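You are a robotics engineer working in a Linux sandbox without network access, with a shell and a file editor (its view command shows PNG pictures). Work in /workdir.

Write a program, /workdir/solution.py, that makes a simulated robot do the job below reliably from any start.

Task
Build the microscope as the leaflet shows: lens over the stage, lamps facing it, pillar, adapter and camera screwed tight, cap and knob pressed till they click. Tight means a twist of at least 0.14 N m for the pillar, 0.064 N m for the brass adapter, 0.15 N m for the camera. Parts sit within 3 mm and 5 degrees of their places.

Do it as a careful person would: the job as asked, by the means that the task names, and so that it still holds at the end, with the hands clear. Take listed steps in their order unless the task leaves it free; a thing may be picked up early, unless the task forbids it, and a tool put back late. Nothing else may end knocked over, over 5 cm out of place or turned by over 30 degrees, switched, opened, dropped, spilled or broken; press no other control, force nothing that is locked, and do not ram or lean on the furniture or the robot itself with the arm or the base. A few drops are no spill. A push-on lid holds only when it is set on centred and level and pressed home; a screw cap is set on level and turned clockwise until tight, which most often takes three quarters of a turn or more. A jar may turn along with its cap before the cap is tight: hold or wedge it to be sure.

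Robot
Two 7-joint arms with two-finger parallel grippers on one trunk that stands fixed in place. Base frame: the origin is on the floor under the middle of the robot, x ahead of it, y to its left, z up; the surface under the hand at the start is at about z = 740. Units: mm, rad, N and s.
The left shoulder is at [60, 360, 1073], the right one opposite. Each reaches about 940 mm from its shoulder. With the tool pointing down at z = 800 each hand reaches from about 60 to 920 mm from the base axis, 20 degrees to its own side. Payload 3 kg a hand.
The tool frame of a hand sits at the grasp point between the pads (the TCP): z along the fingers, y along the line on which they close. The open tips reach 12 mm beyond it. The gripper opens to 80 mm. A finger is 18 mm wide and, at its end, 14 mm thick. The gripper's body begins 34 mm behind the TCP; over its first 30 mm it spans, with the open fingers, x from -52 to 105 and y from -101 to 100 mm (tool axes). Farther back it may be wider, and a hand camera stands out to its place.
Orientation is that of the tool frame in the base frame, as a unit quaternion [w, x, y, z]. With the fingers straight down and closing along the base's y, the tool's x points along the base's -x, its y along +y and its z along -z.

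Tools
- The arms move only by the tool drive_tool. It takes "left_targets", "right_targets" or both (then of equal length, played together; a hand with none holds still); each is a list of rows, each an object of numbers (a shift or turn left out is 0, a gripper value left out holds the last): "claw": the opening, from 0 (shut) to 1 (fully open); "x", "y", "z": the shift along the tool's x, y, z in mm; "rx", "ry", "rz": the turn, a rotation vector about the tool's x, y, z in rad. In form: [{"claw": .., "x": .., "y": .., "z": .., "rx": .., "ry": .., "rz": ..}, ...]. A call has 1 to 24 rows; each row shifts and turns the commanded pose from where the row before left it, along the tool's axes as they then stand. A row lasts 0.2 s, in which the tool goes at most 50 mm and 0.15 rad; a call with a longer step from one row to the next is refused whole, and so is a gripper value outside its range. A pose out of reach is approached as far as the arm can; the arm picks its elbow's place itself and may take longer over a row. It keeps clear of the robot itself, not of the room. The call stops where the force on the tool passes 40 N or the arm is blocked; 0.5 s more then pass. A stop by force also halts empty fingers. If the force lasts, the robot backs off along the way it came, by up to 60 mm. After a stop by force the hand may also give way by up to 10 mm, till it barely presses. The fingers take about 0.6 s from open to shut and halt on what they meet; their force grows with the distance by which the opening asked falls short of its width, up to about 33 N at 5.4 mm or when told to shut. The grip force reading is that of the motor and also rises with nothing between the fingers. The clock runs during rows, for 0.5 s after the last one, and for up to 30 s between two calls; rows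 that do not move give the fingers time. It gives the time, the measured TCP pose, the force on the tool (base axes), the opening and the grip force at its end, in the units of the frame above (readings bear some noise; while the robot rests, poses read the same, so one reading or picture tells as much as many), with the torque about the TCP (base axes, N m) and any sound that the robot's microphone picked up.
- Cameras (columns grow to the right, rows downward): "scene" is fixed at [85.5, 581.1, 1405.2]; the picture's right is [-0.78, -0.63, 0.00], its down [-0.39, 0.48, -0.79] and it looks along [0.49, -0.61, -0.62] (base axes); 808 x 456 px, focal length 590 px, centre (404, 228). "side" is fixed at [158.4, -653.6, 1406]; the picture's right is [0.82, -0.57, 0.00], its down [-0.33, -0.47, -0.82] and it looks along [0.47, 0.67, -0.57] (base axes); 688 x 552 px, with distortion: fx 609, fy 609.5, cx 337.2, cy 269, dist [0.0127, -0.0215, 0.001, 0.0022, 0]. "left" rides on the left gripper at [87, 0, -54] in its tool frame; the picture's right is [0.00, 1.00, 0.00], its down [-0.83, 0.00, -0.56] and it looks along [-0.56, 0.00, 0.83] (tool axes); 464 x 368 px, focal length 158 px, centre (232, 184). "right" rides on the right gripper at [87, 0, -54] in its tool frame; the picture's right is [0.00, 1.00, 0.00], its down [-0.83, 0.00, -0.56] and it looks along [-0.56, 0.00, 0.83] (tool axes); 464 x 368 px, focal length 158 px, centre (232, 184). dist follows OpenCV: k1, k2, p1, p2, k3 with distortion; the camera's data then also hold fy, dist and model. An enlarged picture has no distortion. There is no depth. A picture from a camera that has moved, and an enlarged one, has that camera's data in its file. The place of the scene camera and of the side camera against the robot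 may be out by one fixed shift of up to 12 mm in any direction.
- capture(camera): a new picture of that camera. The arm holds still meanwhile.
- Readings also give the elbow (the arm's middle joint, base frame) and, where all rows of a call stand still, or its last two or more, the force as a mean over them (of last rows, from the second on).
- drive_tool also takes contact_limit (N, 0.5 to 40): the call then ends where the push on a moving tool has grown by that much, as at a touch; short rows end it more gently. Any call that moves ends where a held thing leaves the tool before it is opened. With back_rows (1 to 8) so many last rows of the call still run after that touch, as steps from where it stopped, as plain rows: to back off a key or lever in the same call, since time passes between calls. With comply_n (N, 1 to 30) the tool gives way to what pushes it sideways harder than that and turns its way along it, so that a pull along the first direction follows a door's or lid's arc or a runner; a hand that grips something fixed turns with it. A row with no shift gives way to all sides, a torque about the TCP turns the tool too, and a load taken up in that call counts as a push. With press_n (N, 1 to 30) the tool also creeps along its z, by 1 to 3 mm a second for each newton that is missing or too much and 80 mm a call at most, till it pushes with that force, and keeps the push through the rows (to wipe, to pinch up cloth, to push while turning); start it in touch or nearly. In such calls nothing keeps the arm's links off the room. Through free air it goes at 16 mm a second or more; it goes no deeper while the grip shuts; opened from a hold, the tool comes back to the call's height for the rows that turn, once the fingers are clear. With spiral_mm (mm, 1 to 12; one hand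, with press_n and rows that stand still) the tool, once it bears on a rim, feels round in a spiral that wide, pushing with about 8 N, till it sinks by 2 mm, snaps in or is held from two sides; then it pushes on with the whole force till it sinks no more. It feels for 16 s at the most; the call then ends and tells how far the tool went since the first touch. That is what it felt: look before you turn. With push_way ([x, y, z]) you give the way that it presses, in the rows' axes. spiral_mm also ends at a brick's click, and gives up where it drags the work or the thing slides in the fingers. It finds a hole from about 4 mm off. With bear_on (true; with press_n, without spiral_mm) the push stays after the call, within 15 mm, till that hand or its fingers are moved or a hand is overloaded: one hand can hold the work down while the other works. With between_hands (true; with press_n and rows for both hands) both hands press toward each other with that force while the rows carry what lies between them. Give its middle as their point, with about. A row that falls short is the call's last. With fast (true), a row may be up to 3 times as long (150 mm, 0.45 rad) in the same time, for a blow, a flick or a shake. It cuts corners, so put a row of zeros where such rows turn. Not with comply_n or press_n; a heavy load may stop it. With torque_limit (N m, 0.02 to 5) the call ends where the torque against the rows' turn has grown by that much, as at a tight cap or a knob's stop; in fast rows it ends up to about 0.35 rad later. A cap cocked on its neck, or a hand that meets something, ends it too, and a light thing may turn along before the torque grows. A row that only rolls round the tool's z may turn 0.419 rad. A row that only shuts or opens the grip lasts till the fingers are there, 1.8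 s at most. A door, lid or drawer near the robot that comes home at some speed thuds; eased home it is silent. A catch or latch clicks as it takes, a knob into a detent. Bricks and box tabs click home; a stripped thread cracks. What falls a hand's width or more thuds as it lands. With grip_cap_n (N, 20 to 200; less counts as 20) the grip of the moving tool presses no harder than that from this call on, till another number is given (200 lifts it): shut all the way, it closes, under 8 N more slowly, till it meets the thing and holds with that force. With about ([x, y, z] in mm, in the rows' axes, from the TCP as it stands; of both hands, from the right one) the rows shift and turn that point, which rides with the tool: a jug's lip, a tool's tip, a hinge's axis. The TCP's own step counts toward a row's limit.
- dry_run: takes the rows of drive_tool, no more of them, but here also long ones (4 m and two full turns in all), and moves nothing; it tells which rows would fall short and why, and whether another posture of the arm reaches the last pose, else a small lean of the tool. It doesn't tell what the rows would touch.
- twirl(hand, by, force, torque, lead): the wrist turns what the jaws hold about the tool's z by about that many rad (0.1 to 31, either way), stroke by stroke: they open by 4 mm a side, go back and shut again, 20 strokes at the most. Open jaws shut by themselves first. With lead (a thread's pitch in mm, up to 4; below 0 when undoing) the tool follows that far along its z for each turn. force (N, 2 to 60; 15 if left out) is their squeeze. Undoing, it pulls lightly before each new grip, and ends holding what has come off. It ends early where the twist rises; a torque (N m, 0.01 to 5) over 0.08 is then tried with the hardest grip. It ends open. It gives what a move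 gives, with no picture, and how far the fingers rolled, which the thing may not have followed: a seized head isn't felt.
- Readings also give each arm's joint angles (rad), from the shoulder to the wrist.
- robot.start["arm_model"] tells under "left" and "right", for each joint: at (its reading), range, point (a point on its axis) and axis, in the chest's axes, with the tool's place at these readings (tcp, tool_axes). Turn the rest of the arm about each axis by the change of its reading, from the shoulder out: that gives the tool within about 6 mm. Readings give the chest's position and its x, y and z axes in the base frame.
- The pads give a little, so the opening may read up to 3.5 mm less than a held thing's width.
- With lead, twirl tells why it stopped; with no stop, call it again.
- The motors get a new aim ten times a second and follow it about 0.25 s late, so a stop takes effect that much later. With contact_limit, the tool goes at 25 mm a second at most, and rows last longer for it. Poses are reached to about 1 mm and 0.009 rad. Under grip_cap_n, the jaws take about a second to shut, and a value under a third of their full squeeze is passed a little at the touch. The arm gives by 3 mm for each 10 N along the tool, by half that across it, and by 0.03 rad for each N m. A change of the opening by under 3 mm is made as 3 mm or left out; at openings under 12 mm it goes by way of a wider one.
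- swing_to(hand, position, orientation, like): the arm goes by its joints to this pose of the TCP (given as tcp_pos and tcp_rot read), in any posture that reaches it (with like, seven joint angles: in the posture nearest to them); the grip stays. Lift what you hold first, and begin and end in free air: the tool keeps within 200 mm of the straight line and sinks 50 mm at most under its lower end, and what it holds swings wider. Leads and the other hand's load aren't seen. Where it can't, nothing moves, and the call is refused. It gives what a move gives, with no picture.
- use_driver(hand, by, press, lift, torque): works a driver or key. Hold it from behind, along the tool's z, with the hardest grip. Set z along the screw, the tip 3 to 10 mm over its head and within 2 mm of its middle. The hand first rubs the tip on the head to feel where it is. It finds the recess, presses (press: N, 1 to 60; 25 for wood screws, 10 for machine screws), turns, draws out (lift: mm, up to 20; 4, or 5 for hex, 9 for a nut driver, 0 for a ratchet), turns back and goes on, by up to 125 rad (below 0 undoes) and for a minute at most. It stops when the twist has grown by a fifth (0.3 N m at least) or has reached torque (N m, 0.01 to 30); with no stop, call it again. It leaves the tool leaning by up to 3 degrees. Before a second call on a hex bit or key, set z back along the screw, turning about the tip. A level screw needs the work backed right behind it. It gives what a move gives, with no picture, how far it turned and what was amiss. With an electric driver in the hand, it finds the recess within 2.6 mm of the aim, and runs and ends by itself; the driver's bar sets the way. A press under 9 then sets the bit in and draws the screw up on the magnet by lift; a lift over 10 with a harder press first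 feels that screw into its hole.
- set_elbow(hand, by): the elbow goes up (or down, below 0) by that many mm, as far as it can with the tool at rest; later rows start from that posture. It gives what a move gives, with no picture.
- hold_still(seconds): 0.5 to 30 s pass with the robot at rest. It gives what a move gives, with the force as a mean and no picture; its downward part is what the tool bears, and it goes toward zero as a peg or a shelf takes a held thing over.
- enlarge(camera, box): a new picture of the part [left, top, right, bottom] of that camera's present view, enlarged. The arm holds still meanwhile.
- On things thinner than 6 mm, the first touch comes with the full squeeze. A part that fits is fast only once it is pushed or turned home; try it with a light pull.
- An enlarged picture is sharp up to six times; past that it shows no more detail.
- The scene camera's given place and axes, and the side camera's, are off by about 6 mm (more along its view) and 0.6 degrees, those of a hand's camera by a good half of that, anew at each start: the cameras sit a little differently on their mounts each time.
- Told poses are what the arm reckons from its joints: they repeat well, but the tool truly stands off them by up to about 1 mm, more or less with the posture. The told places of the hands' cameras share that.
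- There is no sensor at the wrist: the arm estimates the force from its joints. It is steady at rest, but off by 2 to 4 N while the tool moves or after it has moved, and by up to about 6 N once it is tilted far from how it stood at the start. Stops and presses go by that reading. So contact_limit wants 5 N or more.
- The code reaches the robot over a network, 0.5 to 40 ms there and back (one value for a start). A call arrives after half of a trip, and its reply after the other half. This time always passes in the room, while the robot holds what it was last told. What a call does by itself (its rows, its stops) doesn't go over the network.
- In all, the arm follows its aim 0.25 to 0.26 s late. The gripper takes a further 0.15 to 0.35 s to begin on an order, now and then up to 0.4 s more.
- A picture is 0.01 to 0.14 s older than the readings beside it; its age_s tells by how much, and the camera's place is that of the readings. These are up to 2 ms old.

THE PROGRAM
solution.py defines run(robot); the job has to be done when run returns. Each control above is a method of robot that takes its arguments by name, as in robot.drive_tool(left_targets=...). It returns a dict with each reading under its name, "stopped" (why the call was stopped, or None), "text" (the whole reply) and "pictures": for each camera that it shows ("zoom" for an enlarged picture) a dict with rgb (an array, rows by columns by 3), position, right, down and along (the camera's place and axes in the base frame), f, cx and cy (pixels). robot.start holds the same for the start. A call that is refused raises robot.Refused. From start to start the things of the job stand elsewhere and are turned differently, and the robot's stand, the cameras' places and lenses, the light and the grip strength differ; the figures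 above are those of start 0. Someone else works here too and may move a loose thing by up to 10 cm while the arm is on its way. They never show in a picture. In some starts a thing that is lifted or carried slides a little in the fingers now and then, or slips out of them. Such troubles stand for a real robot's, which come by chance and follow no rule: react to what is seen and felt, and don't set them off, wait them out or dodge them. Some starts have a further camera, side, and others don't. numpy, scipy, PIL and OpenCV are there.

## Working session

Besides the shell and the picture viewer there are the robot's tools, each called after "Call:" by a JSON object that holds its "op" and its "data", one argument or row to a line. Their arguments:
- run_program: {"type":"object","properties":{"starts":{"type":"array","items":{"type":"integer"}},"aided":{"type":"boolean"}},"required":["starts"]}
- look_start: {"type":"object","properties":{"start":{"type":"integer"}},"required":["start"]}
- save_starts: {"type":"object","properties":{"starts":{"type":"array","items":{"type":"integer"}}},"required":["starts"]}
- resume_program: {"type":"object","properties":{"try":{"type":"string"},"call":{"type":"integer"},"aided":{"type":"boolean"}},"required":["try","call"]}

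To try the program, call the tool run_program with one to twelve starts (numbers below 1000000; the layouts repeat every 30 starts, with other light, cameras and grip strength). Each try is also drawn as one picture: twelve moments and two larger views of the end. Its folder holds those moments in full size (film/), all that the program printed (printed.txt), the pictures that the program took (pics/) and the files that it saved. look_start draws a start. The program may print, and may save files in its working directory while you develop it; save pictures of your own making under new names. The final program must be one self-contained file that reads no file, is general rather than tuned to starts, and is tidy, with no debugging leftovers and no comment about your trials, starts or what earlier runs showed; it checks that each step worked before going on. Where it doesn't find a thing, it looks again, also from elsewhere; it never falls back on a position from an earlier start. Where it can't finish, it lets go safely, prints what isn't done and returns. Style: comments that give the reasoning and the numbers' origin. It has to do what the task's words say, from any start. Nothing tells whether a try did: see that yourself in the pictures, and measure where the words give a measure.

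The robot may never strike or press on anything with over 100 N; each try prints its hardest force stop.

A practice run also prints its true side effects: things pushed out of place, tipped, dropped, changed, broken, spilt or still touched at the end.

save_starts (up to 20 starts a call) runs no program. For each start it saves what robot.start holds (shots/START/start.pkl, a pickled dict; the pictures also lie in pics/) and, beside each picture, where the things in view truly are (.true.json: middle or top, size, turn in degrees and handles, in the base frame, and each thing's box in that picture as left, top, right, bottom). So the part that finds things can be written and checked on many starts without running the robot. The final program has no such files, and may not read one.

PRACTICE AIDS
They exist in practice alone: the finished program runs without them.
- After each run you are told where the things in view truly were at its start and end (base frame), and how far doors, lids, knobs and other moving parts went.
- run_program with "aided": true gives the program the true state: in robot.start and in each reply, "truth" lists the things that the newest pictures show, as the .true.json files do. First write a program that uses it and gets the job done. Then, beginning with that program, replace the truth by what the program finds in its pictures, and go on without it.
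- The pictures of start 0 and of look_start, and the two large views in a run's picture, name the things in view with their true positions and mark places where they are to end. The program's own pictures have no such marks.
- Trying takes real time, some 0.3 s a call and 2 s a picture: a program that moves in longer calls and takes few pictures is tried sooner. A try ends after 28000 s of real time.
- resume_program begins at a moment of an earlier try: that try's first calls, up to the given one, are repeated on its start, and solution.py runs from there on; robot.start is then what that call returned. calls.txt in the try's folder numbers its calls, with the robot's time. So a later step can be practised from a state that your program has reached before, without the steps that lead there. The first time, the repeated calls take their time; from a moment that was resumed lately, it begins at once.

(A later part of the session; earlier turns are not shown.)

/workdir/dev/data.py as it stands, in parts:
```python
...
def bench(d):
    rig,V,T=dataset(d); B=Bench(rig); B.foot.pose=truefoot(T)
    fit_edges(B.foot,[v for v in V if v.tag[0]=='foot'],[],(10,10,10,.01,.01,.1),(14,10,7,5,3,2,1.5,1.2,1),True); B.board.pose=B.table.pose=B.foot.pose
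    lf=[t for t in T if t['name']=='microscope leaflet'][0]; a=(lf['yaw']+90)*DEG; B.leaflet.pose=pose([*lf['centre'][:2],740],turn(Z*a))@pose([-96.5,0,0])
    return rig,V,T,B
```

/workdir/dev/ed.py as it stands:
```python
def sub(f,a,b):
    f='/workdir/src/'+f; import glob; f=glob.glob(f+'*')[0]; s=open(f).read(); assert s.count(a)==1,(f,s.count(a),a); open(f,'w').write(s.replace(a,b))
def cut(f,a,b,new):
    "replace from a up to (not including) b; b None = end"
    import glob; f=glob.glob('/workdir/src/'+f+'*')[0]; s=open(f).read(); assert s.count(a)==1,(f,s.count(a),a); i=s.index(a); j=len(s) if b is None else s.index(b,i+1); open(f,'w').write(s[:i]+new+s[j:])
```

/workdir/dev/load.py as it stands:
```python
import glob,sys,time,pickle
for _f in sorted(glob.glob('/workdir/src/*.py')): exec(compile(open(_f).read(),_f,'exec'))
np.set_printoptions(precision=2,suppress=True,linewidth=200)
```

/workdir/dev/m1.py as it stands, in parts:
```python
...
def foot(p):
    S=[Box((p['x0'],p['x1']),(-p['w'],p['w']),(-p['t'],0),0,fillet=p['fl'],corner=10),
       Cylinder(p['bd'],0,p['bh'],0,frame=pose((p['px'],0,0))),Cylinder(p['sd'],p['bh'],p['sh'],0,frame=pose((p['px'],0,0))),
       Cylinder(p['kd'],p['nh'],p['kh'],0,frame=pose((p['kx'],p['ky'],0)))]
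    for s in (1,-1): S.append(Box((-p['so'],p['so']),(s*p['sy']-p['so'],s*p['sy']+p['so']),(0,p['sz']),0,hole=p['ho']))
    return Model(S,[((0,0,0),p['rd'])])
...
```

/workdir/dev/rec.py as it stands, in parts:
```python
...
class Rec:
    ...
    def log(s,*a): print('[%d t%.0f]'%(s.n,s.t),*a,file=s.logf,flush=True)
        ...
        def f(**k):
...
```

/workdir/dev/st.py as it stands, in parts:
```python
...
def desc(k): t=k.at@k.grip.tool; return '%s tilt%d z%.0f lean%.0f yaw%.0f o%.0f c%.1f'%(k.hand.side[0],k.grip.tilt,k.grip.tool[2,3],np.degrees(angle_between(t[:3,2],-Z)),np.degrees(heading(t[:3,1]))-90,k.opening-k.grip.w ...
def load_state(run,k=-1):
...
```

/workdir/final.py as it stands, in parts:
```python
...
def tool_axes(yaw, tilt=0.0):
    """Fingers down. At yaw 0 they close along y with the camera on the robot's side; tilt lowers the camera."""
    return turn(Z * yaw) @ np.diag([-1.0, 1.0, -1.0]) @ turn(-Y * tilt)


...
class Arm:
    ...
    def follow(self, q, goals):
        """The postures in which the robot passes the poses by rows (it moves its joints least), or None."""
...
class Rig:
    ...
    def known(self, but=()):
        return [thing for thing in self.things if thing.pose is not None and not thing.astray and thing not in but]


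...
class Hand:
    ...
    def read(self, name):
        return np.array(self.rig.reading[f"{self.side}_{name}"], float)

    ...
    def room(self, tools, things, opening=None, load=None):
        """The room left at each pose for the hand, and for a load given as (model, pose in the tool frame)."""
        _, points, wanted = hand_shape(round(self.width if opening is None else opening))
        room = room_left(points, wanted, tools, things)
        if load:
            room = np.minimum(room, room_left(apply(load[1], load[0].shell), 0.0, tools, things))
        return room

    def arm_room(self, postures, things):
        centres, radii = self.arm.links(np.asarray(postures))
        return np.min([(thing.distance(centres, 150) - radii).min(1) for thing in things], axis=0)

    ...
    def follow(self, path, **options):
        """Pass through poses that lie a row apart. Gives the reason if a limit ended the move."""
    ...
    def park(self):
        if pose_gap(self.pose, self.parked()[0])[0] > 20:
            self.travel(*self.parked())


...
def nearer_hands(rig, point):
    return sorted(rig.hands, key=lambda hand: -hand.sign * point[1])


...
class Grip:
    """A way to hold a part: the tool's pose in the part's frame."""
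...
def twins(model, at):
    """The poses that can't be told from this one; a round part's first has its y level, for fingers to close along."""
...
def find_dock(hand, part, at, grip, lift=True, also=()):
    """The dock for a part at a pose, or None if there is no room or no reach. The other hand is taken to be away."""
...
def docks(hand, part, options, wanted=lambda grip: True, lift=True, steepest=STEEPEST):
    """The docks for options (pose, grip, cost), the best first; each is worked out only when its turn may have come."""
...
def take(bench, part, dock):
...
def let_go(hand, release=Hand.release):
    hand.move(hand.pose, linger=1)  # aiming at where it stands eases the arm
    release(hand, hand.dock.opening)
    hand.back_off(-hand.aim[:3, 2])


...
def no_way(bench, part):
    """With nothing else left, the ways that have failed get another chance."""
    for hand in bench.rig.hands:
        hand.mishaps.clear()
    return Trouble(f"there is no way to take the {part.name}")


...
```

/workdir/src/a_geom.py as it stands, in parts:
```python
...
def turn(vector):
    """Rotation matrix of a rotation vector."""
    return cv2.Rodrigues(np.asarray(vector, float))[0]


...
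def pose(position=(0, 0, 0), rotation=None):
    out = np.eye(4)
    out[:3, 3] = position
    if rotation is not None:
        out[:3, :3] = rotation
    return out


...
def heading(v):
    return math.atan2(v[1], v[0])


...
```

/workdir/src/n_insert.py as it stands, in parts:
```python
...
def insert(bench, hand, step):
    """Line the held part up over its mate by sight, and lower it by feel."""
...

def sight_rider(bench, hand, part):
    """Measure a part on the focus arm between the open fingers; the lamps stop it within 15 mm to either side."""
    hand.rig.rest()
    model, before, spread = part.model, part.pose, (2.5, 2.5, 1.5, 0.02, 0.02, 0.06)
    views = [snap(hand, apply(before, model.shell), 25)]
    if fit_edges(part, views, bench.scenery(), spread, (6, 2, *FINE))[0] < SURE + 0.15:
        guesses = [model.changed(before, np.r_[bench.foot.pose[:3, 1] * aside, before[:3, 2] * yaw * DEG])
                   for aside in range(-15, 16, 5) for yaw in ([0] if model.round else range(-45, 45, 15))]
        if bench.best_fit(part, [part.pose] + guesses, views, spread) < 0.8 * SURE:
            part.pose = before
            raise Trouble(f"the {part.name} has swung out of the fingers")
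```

Call:
{"op": "resume_program", "data": {
  "try": "052_start257",
  "call": 1391,
  "aided": true
}}

```text
start 257: the program ran to its end; ended at 1866 s after 27 calls; force stops 1, the hardest at 40 N; side effects: none; picture: runs/054_start257/film.png
truly, at the start (base frame, mm): stage disc middle [493.0, 175.0, 761.0], turned -90.0 degrees; lamp middle [419.0, -85.0, 751.0], turned -77.0 degrees; lamp middle [751.0, -166.0, 770.0], turned 96.0 degrees; height sleeve middle [653.0, 227.0, 783.0], turned -63.0 degrees; focus arm middle [627.0, 306.0, 765.0], turned -85.0 degrees; zoom lens middle [460.0, 40.0, 784.0], turned 157.0 degrees; dimmer knob middle [527.0, 299.0, 756.0], turned 148.0 degrees; pillar middle [693.0, 165.0, 837.0], turned -90.0 degrees; pillar cap middle [719.0, -295.0, 747.0], turned 70.0 degrees; brass adapter middle [673.0, -182.0, 766.0], turned -96.0 degrees; camera middle [613.0, -99.0, 771.0], turned 51.0 degrees; microscope foot middle [608.0, 35.0, 764.0], turned -90.0 degrees; microscope work board middle [593.0, 35.0, 751.0], turned -90.0 degrees; white charging lead middle [717.0, -360.0, 742.0]; small flat plug middle [816.0, -334.0, 744.0], turned -90.0 degrees; wide plug middle [817.0, -386.0, 744.0], turned -90.0 degrees
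truly, at the end (base frame, mm): stage disc middle [584.0, 36.0, 765.0], turned -152.0 degrees; lamp middle [584.0, 88.0, 796.0], turned -90.0 degrees; lamp middle [584.0, -16.0, 796.0], turned 90.0 degrees; height sleeve middle [674.0, 36.0, 803.0], turned -136.0 degrees; focus arm middle [626.0, 42.0, 854.0], turned -97.0 degrees; zoom lens middle [586.0, 47.0, 833.0], turned -153.0 degrees; dimmer knob middle [537.0, 90.0, 775.0], turned -55.0 degrees; pillar middle [674.0, 36.0, 857.0], turned -8.0 degrees; pillar cap middle [674.0, 36.0, 945.0], turned -39.0 degrees; brass adapter middle [584.0, 47.0, 881.0], turned -13.0 degrees; camera middle [583.0, 47.0, 917.0], turned -8.0 degrees
```

```bash
cd /workdir; cut -c1-260 runs/054_start257/log.txt | tail -20
```

```text
[0 t0] regrip cap [673.3  35.3 944.5] t0
[2 t1841] take cap [673.3  35.3 944.5] t0 l tilt0 z15 lean0 yaw-0 o14 c0.0
[7 t1847]    ~ glance cap [1.3 1.4 0.9] [ 0.1  0.  -0. ] 0.66
[10 t1853] [0.0, 0.0]
[11 t1853] PT start [(-1.0, None), (-7.0, None), (-91.0, None), (-90.0, None)] 0.04
[13 t1854] PT 0 [(-3.0, None), (-16.0, None), (-93.0, None), (-90.0, None)] 0.13
[15 t1854] PT 1 [(-4.0, None), (-23.0, None), (-94.0, None), (-90.0, None)] 0.0
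[17 t1855] PT 2 [(-6.0, None), (-31.0, None), (-96.0, None), (-90.0, None)] -0.01
[19 t1856] PT 3 [(-8.0, None), (-39.0, None), (-97.0, None), (-90.0, None)] -0.09
[25 t1862] PT end [(-8.0, None), (-39.0, None), (-97.0, None), (-90.0, None)] -0.1
[27 t1866] end
```

```bash
cd /workdir; cat dev/st.py | head -40; python3 - <<'E'
exec(open('/workdir/dev/ed.py').read())
sub('n_','''def sight_rider(''','''def tighten_again(bench, step):
    """Jolts from screwing the optics ease the pillar's thread, so it gets its last stroke once more. The cap is in
    the way from above and would only spin, so the pillar is taken aslant, midway between focus arm and cap."""
    part, seated, stroke = step.part, step.part.pose, step.thread.finish
    aslant = [Grip(pose(138 * Z, tool_axes(0, tilt * DEG)), 25, tilt) for tilt in (45, -45, 60, -60, 75, -75)]
    options = [(twin, grip, 0) for twin in twins(part.model, seated) for grip in aslant]
    for hand in nearer_hands(bench.rig, part.middle):
        for dock in docks(hand, part, options, lift=False):
            if find_dock(hand, part, dock.at @ pose(rotation=turn(-Z * stroke)), dock.grip, lift=False):
                hand.other.park()
                try:
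                    take(bench, part, dock)
                    hand.follow(arc(hand, pose(part.middle, seated[:3, :3]), -stroke))
                finally:
                    if hand.held:
                        let_go(hand)
                    part.pose = seated
                return
    raise no_way(bench, part)


def sight_rider(''')
E
cat > dev/again.py <<'E'
import sys,glob,time; sys.path.insert(0,'/workdir/dev')
exec(open('/workdir/dev/st.py').read())
seen=set()
for d in sorted(glob.glob('/workdir/runs/04[4-8]_*')+glob.glob('/workdir/runs/052*'),reverse=True):
    lay=int(d.split('start')[1])%30
    if lay in seen or 'is built' not in open(d+'/log.txt').read(): continue
    seen.add(lay); n=int(sorted(glob.glob(d+'/state_*'))[-1][-8:-4])
    r=load_state(d.split('/')[-1],n); B=r[0] if isinstance(r,tuple) else r
    part=[p for p in B.parts if p.model is PILLAR][0]; t=time.time(); out=[]
    aslant = [Grip(pose(138 * Z, tool_axes(0, tilt * DEG)), 25, tilt) for tilt in (30,-30,45, -45, 60, -60, 75, -75)]
    options = [(twin, grip, 0) for twin in twins(part.model, part.pose) for grip in aslant]
    for hand in nearer_hands(B.rig, part.middle):
        good=[k for k in docks(hand, part, options, lift=False) if find_dock(hand, part, k.at @ pose(rotation=turn(-Z * 18*DEG)), k.grip, lift=False)]
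        out.append('%d %s'%(len(good),desc(good[0]) if good else ''))
    print(lay,B.foot.pose[:2,3].round(),*out,'%.0fs'%(time.time()-t),flush=True)
E
OMP_NUM_THREADS=1 timeout 550 python3 dev/again.py
```

```text
"""offline: rebuild a bench from a saved state.  rig,B,steps=load_state('030_start32',k)"""
import sys; sys.path.insert(0,'/workdir/dev'); exec(open('/workdir/dev/load.py').read())
from rec import *
from mont import mont
import collections
def desc(k): t=k.at@k.grip.tool; return '%s tilt%d z%.0f lean%.0f yaw%.0f o%.0f c%.1f'%(k.hand.side[0],k.grip.tilt,k.grip.tool[2,3],np.degrees(angle_between(t[:3,2],-Z)),np.degrees(heading(t[:3,1]))-90,k.opening-k.grip.width,k.cost)
def load_state(run,k=-1):
    d=glob.glob('/workdir/runs/'+run)[0]; fs=sorted(glob.glob(d+'/state_*.pkl')); f=fs[k] if abs(k)<50 else [x for x in fs if int(x[-8:-4])<=k][-1]; st=pickle.load(open(f,'rb'))
    with open(d+'/calls.pkl','rb') as h: rig=Rig(Fake(pickle.load(h)[2]))
    B=Bench(rig)
    for t,(n,p,m,a,fx) in zip(B.fixed[:4]+B.parts,st['things']):
        t.pose,t.margin,t.astray=p,m,a
        if fx and t not in B.fixed: B.fixed.append(t)
    for h,(m,c,l,w) in zip(rig.hands,st['hands']): h.mount,h.cast=m,c
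    steps=leaflet_steps(B)
    for s,i in zip(steps,st['order']): s.part=B.parts[i]
    return rig,B,steps
def views(run,rig,lo,hi):
    C=[c for c in calls(glob.glob('/workdir/runs/'+run)[0])[1:] if 'refused' not in c[2]]; out=[]
    for n,(name,a,r) in enumerate(C[:hi],1):
        rig.reading.update(r)
        if n>=lo and name in('enlarge','capture'):
            v=View(list(pics(r)['pictures'].values())[0],rig.hands[a['camera']=='right']); v.n=n; out.append(v)
    return out
def overlay(v,things,scenery=(),gamma=0.7,col=(255,0,255),im=None):
    if im is None: im=np.ascontiguousarray((255*(v.rgb/255.)**gamma).astype('u1'))
    for t in things:
        for q in v.project(v.edges_near(t,list(scenery),1)[0])[0]: cv2.circle(im,(int(q[0]*16),int(q[1]*16)),12,col,-1,cv2.LINE_AA,4)
    return im
def why(hand,part,at,grip,lift=True):
    tool=at@grip.tool; things=hand.rig.known(but=[part]); o=min(80,grip.width+8)
    for tag,w in(('room',o),('shut',grip.width)):
        r={t.name:hand.room([tool],[t],w)[0] for t in things}; n=min(r,key=r.get)
        if r[n]<LEAST_ROOM: return '%s %s %.1f'%(tag,n.replace(' ','_'),r[n])
    qs=hand.arm.solve([tool])[0]
    if not qs: return 'ik'
    r={t.name:hand.arm_room(qs[:1],[t])[0] for t in things}; n=min(r,key=r.get)
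    if r[n]<0: return 'arm %s %.0f'%(n,r[n])
    wp=things+[Thing('',part.model,at)]
    if not(hand.way_out(tool,qs[0],-tool[:3,2],wp,o) or hand.way_out(tool,qs[0],Z,wp,o)): return 'empty'Traceback (most recent call last):
  File "/workdir/dev/again.py", line 9, in <module>
    part=[p for p in B.parts if p.model is PILLAR][0]; t=time.time(); out=[]
                     ^^^^^^^
AttributeError: 'Rig' object has no attribute 'parts'
```

```bash
cd /workdir; sed -i 's/B=r\[0\] if isinstance(r,tuple) else r/B=r[1]/' dev/again.py; OMP_NUM_THREADS=1 timeout 570 python3 dev/again.py
```

```text
1 [534.  85.] 10 l tilt-75 z138 lean75 yaw60 o14 c0.1 8 r tilt-75 z138 lean75 yaw-45 o14 c0.1 3s
0 [581. -13.] 8 r tilt-75 z138 lean75 yaw-60 o14 c0.1 6 l tilt-75 z138 lean75 yaw75 o14 c0.1 2s
26 [582.  34.] 6 l tilt-75 z138 lean75 yaw75 o14 c0.1 6 r tilt-75 z138 lean75 yaw-60 o14 c0.1 2s
20 [584.  85.] 8 l tilt-75 z138 lean75 yaw60 o14 c0.1 4 r tilt-75 z138 lean75 yaw-60 o14 c0.1 2s
17 [585.  37.] 6 l tilt-75 z138 lean75 yaw75 o14 c0.1 6 r tilt-75 z138 lean75 yaw-60 o14 c0.1 2s
16 [582.  36.] 8 l tilt-75 z138 lean75 yaw75 o14 c0.1 6 r tilt-75 z138 lean75 yaw-60 o14 c0.1 3s
13 [581.  35.] 6 l tilt-75 z138 lean75 yaw75 o14 c0.1 6 r tilt-75 z138 lean75 yaw-60 o14 c0.1 2s
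25 [634. -15.] 4 r tilt-75 z138 lean75 yaw-60 o14 c0.7 4 l tilt-60 z138 lean60 yaw75 o14 c1.9 2s
23 [585. -15.] 8 r tilt-75 z138 lean75 yaw-60 o14 c0.1 6 l tilt-75 z138 lean75 yaw75 o14 c0.1 3s
19 [586. -65.] 8 r tilt-75 z138 lean75 yaw-60 o14 c0.1 4 l tilt-75 z138 lean75 yaw75 o14 c0.1 2s
15 [483.  35.] 12 l tilt-75 z138 lean75 yaw60 o14 c0.0 12 r tilt-75 z138 lean75 yaw-45 o14 c0.1 3s
14 [583. -15.] 8 r tilt-75 z138 lean75 yaw-60 o14 c0.1 6 l tilt-75 z138 lean75 yaw75 o14 c0.1 2s
11 [634. -14.] 4 r tilt-75 z138 lean75 yaw-60 o14 c0.6 2 l tilt-60 z138 lean60 yaw75 o14 c1.9 2s
28 [534.  83.] 8 l tilt-75 z138 lean75 yaw75 o14 c0.1 8 r tilt-75 z138 lean75 yaw-60 o14 c0.1 2s
29 [584.  35.] 6 l tilt-75 z138 lean75 yaw75 o14 c0.1 6 r tilt-75 z138 lean75 yaw-60 o14 c0.1 2s
27 [631. -16.] 4 r tilt-75 z138 lean75 yaw-60 o14 c0.5 2 l tilt-60 z138 lean60 yaw75 o14 c2.0 2s
24 [635. -67.] 4 r tilt-75 z138 lean75 yaw-60 o14 c0.4 0  2s
22 [531.  86.] 10 l tilt-75 z138 lean75 yaw60 o14 c0.1 8 r tilt-75 z138 lean75 yaw-45 o14 c0.1 3s
21 [584.  85.] 8 l tilt-75 z138 lean75 yaw60 o14 c0.1 4 r tilt-75 z138 lean75 yaw-60 o14 c0.1 2s
18 [483. -13.] 12 r tilt-75 z138 lean75 yaw-45 o14 c0.1 12 l tilt-75 z138 lean75 yaw60 o14 c0.1 3s
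8 [531. 135.] 15 l tilt-75 z138 lean75 yaw60 o14 c0.1 8 r tilt-75 z138 lean75 yaw-60 o14 c0.1 3s
7 [633. -16.] 4 r tilt-75 z138 lean75 yaw-60 o14 c0.5 2 l tilt-60 z138 lean60 yaw75 o14 c2.0 2s
4 [534. -16.] 10 r tilt-75 z138 lean75 yaw-45 o14 c0.1 10 l tilt-75 z138 lean75 yaw60 o14 c0.1 3s
12 [633. -15.] 4 r tilt-75 z138 lean75 yaw-60 o14 c0.6 2 l tilt-60 z138 lean60 yaw75 o14 c1.9 2s
10 [585. -66.] 8 r tilt-75 z138 lean75 yaw-60 o14 c0.1 4 l tilt-75 z138 lean75 yaw75 o14 c0.1 2s
9 [584. -16.] 6 r tilt-75 z138 lean75 yaw-60 o14 c0.1 6 l tilt-75 z138 lean75 yaw75 o14 c0.1 2s
6 [584. -65.] 6 r tilt-75 z138 lean75 yaw-60 o14 c0.1 4 l tilt-75 z138 lean75 yaw75 o14 c0.1 2s
5 [481.  86.] 16 l tilt-75 z138 lean75 yaw60 o14 c0.0 10 r tilt-75 z138 lean75 yaw-45 o14 c0.1 4s
3 [686. 136.] 0  0  1s
2 [482.  86.] 18 l tilt-75 z138 lean75 yaw45 o14 c0.0 12 r tilt-75 z138 lean75 yaw-45 o14 c0.1 4s
```

```bash
cd /workdir; cat > dev/again2.py <<'E'
import sys,glob,time; sys.path.insert(0,'/workdir/dev')
exec(open('/workdir/dev/st.py').read())
for run in sys.argv[1:]:
    rig,B,steps=load_state(run,-1)
    part=[p for p in B.parts if p.model is PILLAR][0]
    for hand in rig.hands:
      for z in (128,138,148):
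        for tilt in (-30,-45,-60,-75,-90,45,60,75):
            g=Grip(pose(z * Z, tool_axes(0, tilt * DEG)), 25, tilt)
            o=[]
            for tw in twins(part.model,part.pose):
                k=find_dock(hand,part,tw,g,lift=False)
                if k: o.append('%.0f(%.1f)'%(np.degrees(heading((tw@g.tool)[:3,2])),k.cost))
            if o: print(run,hand.side,z,tilt,*o)
E
OMP_NUM_THREADS=1 python3 dev/again2.py 046_start243 047_start264
```

```text
046_start243 left 128 -60 -105(1.9)
046_start243 left 128 -75 -105(0.2)
046_start243 left 128 -90 -105(0.9) -90(1.3)
046_start243 left 128 60 -105(1.9)
046_start243 left 128 75 -105(0.2)
046_start243 left 138 -60 -105(1.9)
046_start243 left 138 -75 -105(0.1)
046_start243 left 138 -90 -105(0.7) -90(1.3)
046_start243 left 138 60 -105(1.9)
046_start243 left 138 75 -105(0.1)
046_start243 left 148 -60 -105(1.4)
046_start243 left 148 -75 -105(1.2)
046_start243 left 148 -90 -105(1.5) -90(1.3)
046_start243 left 148 60 -105(1.4)
046_start243 left 148 75 -105(1.2)
047_start264 left 128 -60 -105(1.9)
047_start264 left 128 -75 -105(0.1)
047_start264 left 128 -90 -105(0.1) -90(1.8)
047_start264 left 128 60 -105(1.9)
047_start264 left 128 75 -105(0.1)
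047_start264 left 138 -60 -105(1.9)
047_start264 left 138 -75 -105(0.1)
047_start264 left 138 -90 -105(0.1) -90(1.8)
047_start264 left 138 60 -105(1.9)
047_start264 left 138 75 -105(0.1)
047_start264 left 148 -60 -105(1.4)
047_start264 left 148 -75 -105(1.2)
047_start264 left 148 -90 -105(1.2) -90(1.8)
047_start264 left 148 60 -105(1.4)
047_start264 left 148 75 -105(1.2)
047_start264 right 128 -60 105(1.9) 120(1.9)
047_start264 right 128 -75 105(0.1) 120(0.4)
047_start264 right 128 -90 90(1.9) 105(0.1)
047_start264 right 128 60 105(1.9) 120(1.9)
047_start264 right 128 75 105(0.1) 120(0.4)
047_start264 right 138 -60 105(1.9) 120(1.9)
047_start264 right 138 -75 105(0.1) 120(0.4)
047_start264 right 138 -90 90(1.9) 105(0.1) 120(1.4)
047_start264 right 138 60 105(1.9) 120(1.9)
047_start264 right 138 75 105(0.1) 120(0.4)
047_start264 right 148 -60 105(1.4) 120(1.4)
047_start264 right 148 -75 105(1.2) 120(1.5)
047_start264 right 148 -90 90(1.9) 105(1.1) 120(2.3)
047_start264 right 148 60 105(1.4) 120(1.4)
047_start264 right 148 75 105(1.2) 120(1.5)
```

```bash
cd /workdir; cat > dev/again2.py <<'E'
import sys,glob,time; sys.path.insert(0,'/workdir/dev')
exec(open('/workdir/dev/st.py').read())
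for run in sys.argv[1:]:
    rig,B,steps=load_state(run,-1)
    part=[p for p in B.parts if p.model is PILLAR][0]; things=rig.known(but=[part])
    for hand in rig.hands[:1]:
        for tilt in (-60,-68,-75,-80):
            g=Grip(pose(138 * Z, tool_axes(0, tilt * DEG)), 25, tilt)
            for a in range(0,360,5):
                tw=part.pose@pose(rotation=turn(Z*a*DEG))
                k=find_dock(hand,part,tw,g,lift=False)
                if k:
                    tools=[tw@pose(rotation=turn(-Z*s*DEG))@g.tool for s in (0,6,12,18)]; q=hand.arm.follow(k.posture,tools)
                    print(run,tilt,'%.0f(%.1f)'%(np.degrees(heading((tw@g.tool)[:3,2])),k.cost),hand.room(tools,things,39).round(),None if q is None else hand.arm_room(q,things).round())
E
OMP_NUM_THREADS=1 python3 dev/again2.py 046_start243 047_start264
```

```text
046_start243 -60 -115(2.9) [1. 1. 1. 1.] None
046_start243 -60 -110(2.1) [1. 1. 1. 1.] None
046_start243 -60 -105(1.9) [1. 1. 1. 1.] None
046_start243 -60 -100(1.9) [1. 1. 1. 1.] None
046_start243 -68 -110(1.3) [6. 6. 6. 6.] None
046_start243 -68 -105(0.9) [6. 6. 6. 6.] None
046_start243 -68 -100(0.9) [6. 6. 6. 6.] None
046_start243 -68 -95(1.6) [2. 6. 6. 6.] [12. 12. 12. 12.]
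046_start243 -75 -110(0.9) [10. 10. 10. 10.] None
046_start243 -75 -105(0.1) [10. 10. 10. 10.] None
046_start243 -75 -100(0.1) [10. 10. 10. 10.] None
046_start243 -75 -95(1.2) [ 5. 10. 10. 10.] None
046_start243 -80 -110(1.4) [13. 13. 13.  4.] None
046_start243 -80 -105(0.3) [13. 13. 13. 13.] None
046_start243 -80 -100(0.1) [13. 13. 13. 13.] None
046_start243 -80 -95(0.7) [ 7. 13. 13. 13.] None
046_start243 -80 -90(2.1) [ 1.  8. 13. 13.] [19. 19. 19. 19.]
047_start264 -60 -115(2.3) [1. 2. 2. 2.] None
047_start264 -60 -110(1.9) [1. 1. 2. 2.] None
047_start264 -60 -105(1.9) [1. 1. 1. 2.] None
047_start264 -60 -100(1.9) [1. 1. 1. 1.] [6. 6. 6. 6.]
047_start264 -68 -115(1.4) [6. 6. 6. 6.] None
047_start264 -68 -110(0.9) [6. 6. 6. 6.] None
047_start264 -68 -105(0.9) [6. 6. 6. 6.] None
047_start264 -68 -100(0.9) [6. 6. 6. 6.] [12. 12. 12. 12.]
047_start264 -75 -115(0.9) [10. 10. 10. 10.] None
047_start264 -75 -110(0.2) [10. 10. 10. 10.] None
047_start264 -75 -105(0.1) [10. 10. 10. 10.] None
047_start264 -75 -100(0.1) [ 9. 10. 10. 10.] None
047_start264 -75 -95(1.7) [ 3. 10. 10. 10.] [16. 16. 16. 16.]
047_start264 -80 -115(1.3) [13. 13. 13. 13.] None
047_start264 -80 -110(0.3) [13. 13. 13. 13.] None
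047_start264 -80 -105(0.1) [13. 13. 13. 13.] None
047_start264 -80 -100(0.1) [11. 13. 13. 13.] None
047_start264 -80 -95(1.2) [ 4. 12. 13. 13.] [19. 19. 19. 19.]
```

```bash
cd /workdir && wc -l src/*.py && cat src/o_run.py && cat dev/wrap.py
```

```text
    79 src/a_geom.py
   281 src/b_solids.py
   100 src/c_parts.py
   282 src/d_vision.py
   100 src/e_arm.py
   314 src/f_hand.py
    80 src/g_look.py
   185 src/h_bench.py
   114 src/i_scout.py
   124 src/j_grips.py
   304 src/k_handle.py
    83 src/l_steps.py
   155 src/m_fetch.py
   210 src/n_insert.py
   182 src/o_run.py
  2593 total
# ----------------------------------------------------------------------------
# The job
# ----------------------------------------------------------------------------

TRIES = 9


def swing_of(bench):
    """The angle about the pillar by which the focus arm's ring is off the stage."""
    ring = apply(inverse(bench.foot.pose) @ bench.focus_arm.pose, (-PILLAR_X, 0, RING_TOP))
    return math.atan2(-ring[1], PILLAR_X - ring[0])


def carry_riders(bench, motion):
    """Follow a motion of the focus arm with all that is built on it."""
    for rider in {*bench.fixed, bench.focus_arm}:
        if rider.model in RIDERS:
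            rider.pose = motion @ rider.pose


def hang_focus_arm(bench, swing):
    """Follow the focus arm to its place at that swing. A measured tilt is too rough to turn a thread about, so it
    takes the one that the play of its collar gives it: 1.1 mm over the collar's height of 33.5 mm."""
    collar = bench.foot.pose @ pose((PILLAR_X, 0, 74), turn(Z * swing))
    carry_riders(bench, collar @ pose((0.55, 0, 0.6), turn(-Y * 1.1 / 33.5)) @ inverse(bench.focus_arm.pose))


def centre_lens(bench, hand):
    """Swing the focus arm over the stage by the part that is still in the fingers."""
    pivot, angle = bench.focus_arm.pose[:3, 3], swing_of(bench)
    if abs(angle) * PILLAR_X > 0.6:
        motion = pose(pivot, turn(-angle * Z)) @ pose(-pivot)
        carry_riders(bench, motion)
        hand.move(motion @ hand.pose, step=2, linger=2)


def measure_swing(bench, hand):
    """Find how far the focus arm has swung. The lamps stop the lens at about ten degrees; only if the arm isn't
    within that is it sought all round, in wider pictures, and then measured again."""
    arm = bench.focus_arm
    for border, reach in ((18, 15), (90, 96), (18, 15)):
        views, foot_views = close_ups(hand, arm, border, also=bench.foot)
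        bench.refit(bench.foot, foot_views)
        before = arm.pose
        guesses = [before @ pose(rotation=turn(Z * angle * DEG)) for angle in range(-reach, reach + 1, 3)]
        share = bench.best_fit(arm, guesses, views, (1.5, 1.5, 1, 0.015, 0.015, 0.02))
        swing, arm.pose = swing_of(bench), before
        if share > SURE:
            hang_focus_arm(bench, swing)
            if reach == 15:
                return
    raise Trouble("the focus arm is not on the pillar as it should be")


def survey(bench, hand):
    """After trouble, the foot may have been shoved and the focus arm swung."""
    bench.refit(bench.foot, close_ups(hand, bench.foot, 40), shoves=(7, 15, 24, 34, 45))
    if bench.focus_arm in bench.fixed:
        measure_swing(bench, hand)


def fault(bench, step, attempt):
    """What is amiss with a step, if anything. The task allows 3 mm and 5 degrees. Each part that goes on the focus arm
    swings it a little, so it is centred closely only with the last, at first to half of what is allowed."""
    part, (aside, above, angle) = step.part, step.misfit()
    if aside > 2.5 or abs(above) > 2.5 or angle > 4.5 * DEG:
        return f"the {part.name} is not in its place"
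    if (step.click or step.thread) and not step.fast:
        return f"the {part.name} is not fast"
    allowed = 5 if part.model is not CAMERA else 1.4 if attempt < 3 else 2.2
    if part.model in RIDERS and abs(swing_of(bench)) * PILLAR_X > allowed:
        return "the lens is not over the stage"
    return None


def inspect(bench, hand, step, attempt):
    """Look at the part on its mate from two sides."""
    part, model = step.part, step.part.model
    if model in RIDERS:
        measure_swing(bench, hand)
    if pose_gap(part.pose, step.seat_near(part.pose))[0] > 6 and model is not FOCUS_ARM:  # it has slid or swung there
        part.pose = step.seat_near(part.pose)
    views, mate_views = close_ups(hand, part, also=step.mate)
    bench.refit(step.mate, mate_views)
    if bench.best_fit(part, [part.pose, step.seat_near(part.pose)], views,
                      np.repeat([2, min(0.05, 2 / model.radius)], 3)) < SURE:
        raise Trouble(f"the {part.name} does not show in its place")
    aside, above, angle = step.misfit()
    print(f"The {part.name} is {aside:.1f} mm aside, {above:.1f} mm above and {angle / DEG:.1f} degrees off its seat.")
    if amiss := fault(bench, step, attempt):
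        raise Trouble(amiss)
    if model.round:  # its yaw doesn't show, and its tilt is known better from its seat
        part.pose = pose(part.middle, step.seat[:3, :3]) @ pose(-model.middle)
    elif model is FOCUS_ARM:
        hang_focus_arm(bench, swing_of(bench))


def fit_part(bench, step):
    """Put the part in, or go on with it where it is on its mate already. Gives the hand that did it."""
    part, again = step.part, step.engaged()
    if again:
        if step.thread:  # a thread holds it straight
            part.pose = pose(part.middle, step.seat_near(part.pose)[:3, :3]) @ pose(-part.model.middle)
        hand = regrip(bench, step)
    else:
        step.fast, step.turned, hand = False, 0.0, fetch(bench, step)
        insert(bench, hand, step)
    try:
        if step.thread and not step.fast:
            screw(bench, hand, step)
        elif again and not step.fast and not lower(hand, step, step.seat_near(part.pose), 0):
            raise Trouble(f"the {part.name} does not go home")
        if part.model in RIDERS:
            with contextlib.suppress(Bump):  # the inspection will tell what has come of it
                centre_lens(bench, hand)
    finally:
        let_go(hand, release_seated)
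    if part.model in SLIDES:
        part.pose = step.seat_near(part.pose)
    return hand


def build_in(bench, step, attempt):
    """Do a step and check it. One that was done before is only checked."""
    part, hand = step.part, nearer_hands(bench.rig, step.seat[:3, 3])[0]
    if part in bench.fixed:
        bench.fixed.remove(part)
    else:
        if attempt:
            survey(bench, hand)
        part.likely = step.likely()
        locate(bench, part)
        if fault(bench, step, attempt):
            hand = fit_part(bench, step)
    inspect(bench, hand, step, attempt)
    part.margin = 1.0
    bench.fixed.append(part)
    for either in bench.rig.hands:
        either.mishaps.clear()


def free_hands(bench, steps):
    """After trouble: leave a part that is on its mate there, and put any other down; at last just where it is."""
    for hand, step in itertools.product(bench.rig.hands, steps):
        if hand.held is step.part and step.mate in bench.fixed and step.engaged():
            let_go(hand, release_seated)
        for _ in range(3):
            if hand.held is step.part:
                with contextlib.suppress(Trouble):
                    lay_aside(bench, hand)
        if hand.held is step.part:
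            hand.move(shifted(hand.aim, (TABLE_HEIGHT - hand.aim[2, 3]) * Z), step=5, contact_limit=TOUCH)
            let_go(hand)


def persist(bench, steps, work):
    """Try the work, with empty hands, till it goes without trouble. Gives whether it did."""
    for attempt in range(TRIES):
        try:
            free_hands(bench, steps)
            work(attempt)
            return True
        except Trouble as trouble:
            print(f"Trouble: {trouble}.")
    return False


def run(robot):
    bench = Bench(Rig(robot))
    if not persist(bench, [], functools.partial(explore, bench)):
        print("Not done: the kit was not found, and nothing was built.")
        return
    steps = leaflet_steps(bench)
    # The lamps only stand in their sockets, where a swinging lens may hit them, so they get a second look at the end.
    for step in steps + [step for step in steps if step.part.model in (LAMP, CAMERA)]:
        if step.part.model is PILLAR:
            persist(bench, steps, lambda _: clear_behind_foot(bench))
        if not persist(bench, steps, functools.partial(build_in, bench, step)):
            break
    persist(bench, steps, lambda _: [hand.park() for hand in bench.rig.hands])
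    left = [step.part.name for step in steps if step.part not in bench.fixed]
    print(f"Not done: {', '.join(left)}." if left else "The microscope is built.")
"""development wrapper: logs and records a run of the program in src"""
import sys; sys.path.insert(0,'/workdir/dev')
exec(open('/workdir/dev/load.py').read())
from rec import Rec
import traceback
_run=run; G=globals(); S={}
def desc(k): t=k.at@k.grip.tool; return '%s tilt%d z%.0f lean%.0f yaw%.0f o%.0f c%.1f'%(k.hand.side[0],k.grip.tilt,k.grip.tool[2,3],np.degrees(angle_between(t[:3,2],-Z)),np.degrees(heading(t[:3,1]))-90,k.opening-k.grip.width,k.cost)
def show(a):
    if isinstance(a,Dock): return desc(a)
    if isinstance(a,Step): a=a.part
    if isinstance(a,Thing): return a.name+(' None' if a.pose is None else ' %s t%.0f'%(a.middle.round(1),np.degrees(angle_between(a.pose[:3,2],Z))))
    if isinstance(a,Hand): return a.side[0]
    if isinstance(a,(bool,int,float,np.bool_,np.floating)): return '%.2f'%a
    return ''
def traced(name,after=False):
    f=G[name]
    def g(*a,**k):
        if not after: S['R'].log(name,*filter(None,map(show,a)))
        r=f(*a,**k)
        if after: S['R'].log(name,*filter(None,map(show,a)),'->',show(r))
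        return r
    G[name]=g
for n in 'take put_down hand_over insert screw regrip search_bench search_around lay_aside centre_lens drag make_room survey'.split():
    if n in G: traced(n)
for n in 'locate lower'.split(): traced(n,True)
def delta(a,b,m):
    return '%s %s'%((apply(b,m.middle)-apply(a,m.middle)).round(1),np.degrees(turn_vector(b[:3,:3]@a[:3,:3].T)).round(1))
def moved(name,pick):
    f=G[name]
    def g(*a,**k):
        t=pick(a); p=t.pose; r=f(*a,**k); S['R'].log('   ~',name,t.name,delta(p,t.pose,t.model),'%.2f'%S.get('share',0)); return r
    G[name]=g
_fit=fit_edges
def fit_edges(*a,**k):
    r=_fit(*a,**k); S['share']=r[0]; return r
_ms=measure_swing
def measure_swing(B,h):
    _ms(B,h); S['R'].log('   ~ swing %.1f mm'%(swing_of(B)*90))
_bf=Bench.best_fit
def best_fit(*a,**k):
    S['share']=r=_bf(*a,**k); return r
Bench.best_fit=best_fit
_push=push
def push(hand,axis,force):
    _push(hand,axis,force); S['R'].log('   push',hand.read('mean force').round(),hand.pose[:3,3].round(1))
moved('glance',lambda a:a[2]); moved('sight_rider',lambda a:a[2]); moved('check_hold',lambda a:a[1].held)
_refit=Bench.refit
def refit(B,t,v,**k):
    p=t.pose; _refit(B,t,v,**k); S['R'].log('   ~ refit',t.name,delta(p,t.pose,t.model),'%.2f'%S.get('share',0))
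Bench.refit=refit
_order=Hand._order
def order(s,control,aim,**k):
    try: return _order(s,control,aim,**k)
    finally:
        st=s.rig.reading.get('stopped'); heard=re.search(r'heard:[^\n|]*',s.rig.reading.get('text',''))
        if st or heard or 'press_n' in k: S['R'].log('   !',s.side[0],s.pose[:3,3].round(1),'F',s.read('wrist_force').round(),'w%.1f'%s.width,(st or '')[:70],heard.group(0) if heard else '')
Hand._order=order
def true_rel(tag,hand=None):
    R=S['R']
    if not R.start.get('truth'): return
    y={}
    for cam in ['scene']+([hand.side] if hand else ['left','right']):
        t=R.capture(camera=cam)['truth']; t=t['things'] if isinstance(t,dict) else t
        y.update({x['name']:x.get('yaw') for x in t})
    w=lambda a,b:'%.0f'%((y.get(a,np.nan)-y.get(b,np.nan)+180)%360-180)
    R.log('TRUE',tag,'pil',w('pillar','microscope foot'),'ada',w('brass adapter','zoom lens'),'cam',w('camera','brass adapter'),'foot',y.get('microscope foot'))
_screw=screw
def screw(B,h,step):
    true_rel('before '+step.part.name,h); _screw(B,h,step); true_rel('after  '+step.part.name,h)
_build=build_in
def build_in(bench,step,attempt):
    S['bench']=bench
    pickle.dump(state(bench),open('state_%04d.pkl'%S['R'].n,'wb')); S['R'].log('=====',step.part.name,'cpu%.0f'%(time.process_time()-S['R'].cpu)); _build(bench,step,attempt)
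def state(B):
    return dict(things=[(t.name,t.pose,t.margin,t.astray,t in B.fixed) for t in B.fixed[:4]+B.parts],hands=[(h.mount,h.cast,h.lens,{k:v for k,v in h.wide.items()}) for h in B.rig.hands],arm=B.rig.reading['arm_model'],order=[B.parts.index(s.part) for s in S['steps']],fast=[(s.fast,s.turned) for s in S['steps']])
def restore(B,st):
    for t,(n,p,m,a,f) in zip(B.fixed[:4]+B.parts,st['things']):
        t.pose,t.margin,t.astray=p,m,a
        if f and t not in B.fixed: B.fixed.append(t)
    for h,(m,c,l,w) in zip(B.rig.hands,st['hands']): h.mount,h.cast,h.lens,h.wide=m,c,l,w
_steps=leaflet_steps
def leaflet_steps(B):
    S['steps']=_steps(B); return list(S['steps'])
def run(robot):
    R=S['R']=Rec(robot); G['print']=R.log
    try: _run(R)
    except Exception: R.log(traceback.format_exc())
    true_rel('end')
    R.log('end cpu%.0f'%(time.process_time()-R.cpu))

def resume(robot,folder,n,upto=None):
    """go on from a saved state"""
    import types
    st=pickle.load(open('/workdir/runs/%s/state_%04d.pkl'%(folder,n),'rb'))
    with open('/workdir/runs/%s/calls.pkl'%folder,'rb') as h: first=pickle.load(h)[2]
    start={**first,**robot.start}; start['arm_model']=first['arm_model']
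    from rec import pics
    start['pictures']=pics(first)['pictures']
    class P:
        Refused=robot.Refused
        def __getattr__(s,k): return getattr(robot,k)
    p=P(); p.start=start
    R=S['R']=Rec(p); G['print']=R.log
    try:
        B=Bench(Rig(R)); restore(B,st); steps=leaflet_steps(B)
        for s,i in zip(steps,st['order']): s.part=B.parts[i]; s.fast=s.part in B.fixed
        for s,(f,t) in zip(steps,st.get('fast',[])): s.fast,s.turned=f,t
        for s in [s for s in steps[:upto] if s.part not in B.fixed]+[s for s in steps if s.part.model in (LAMP,CAMERA) and not upto]:
            if not persist(B,steps,functools.partial(build_in,B,s)): break
        persist(B,steps,lambda _:[h.park() for h in B.rig.hands])
    except Exception: R.log(traceback.format_exc())
    R.log('end')
```

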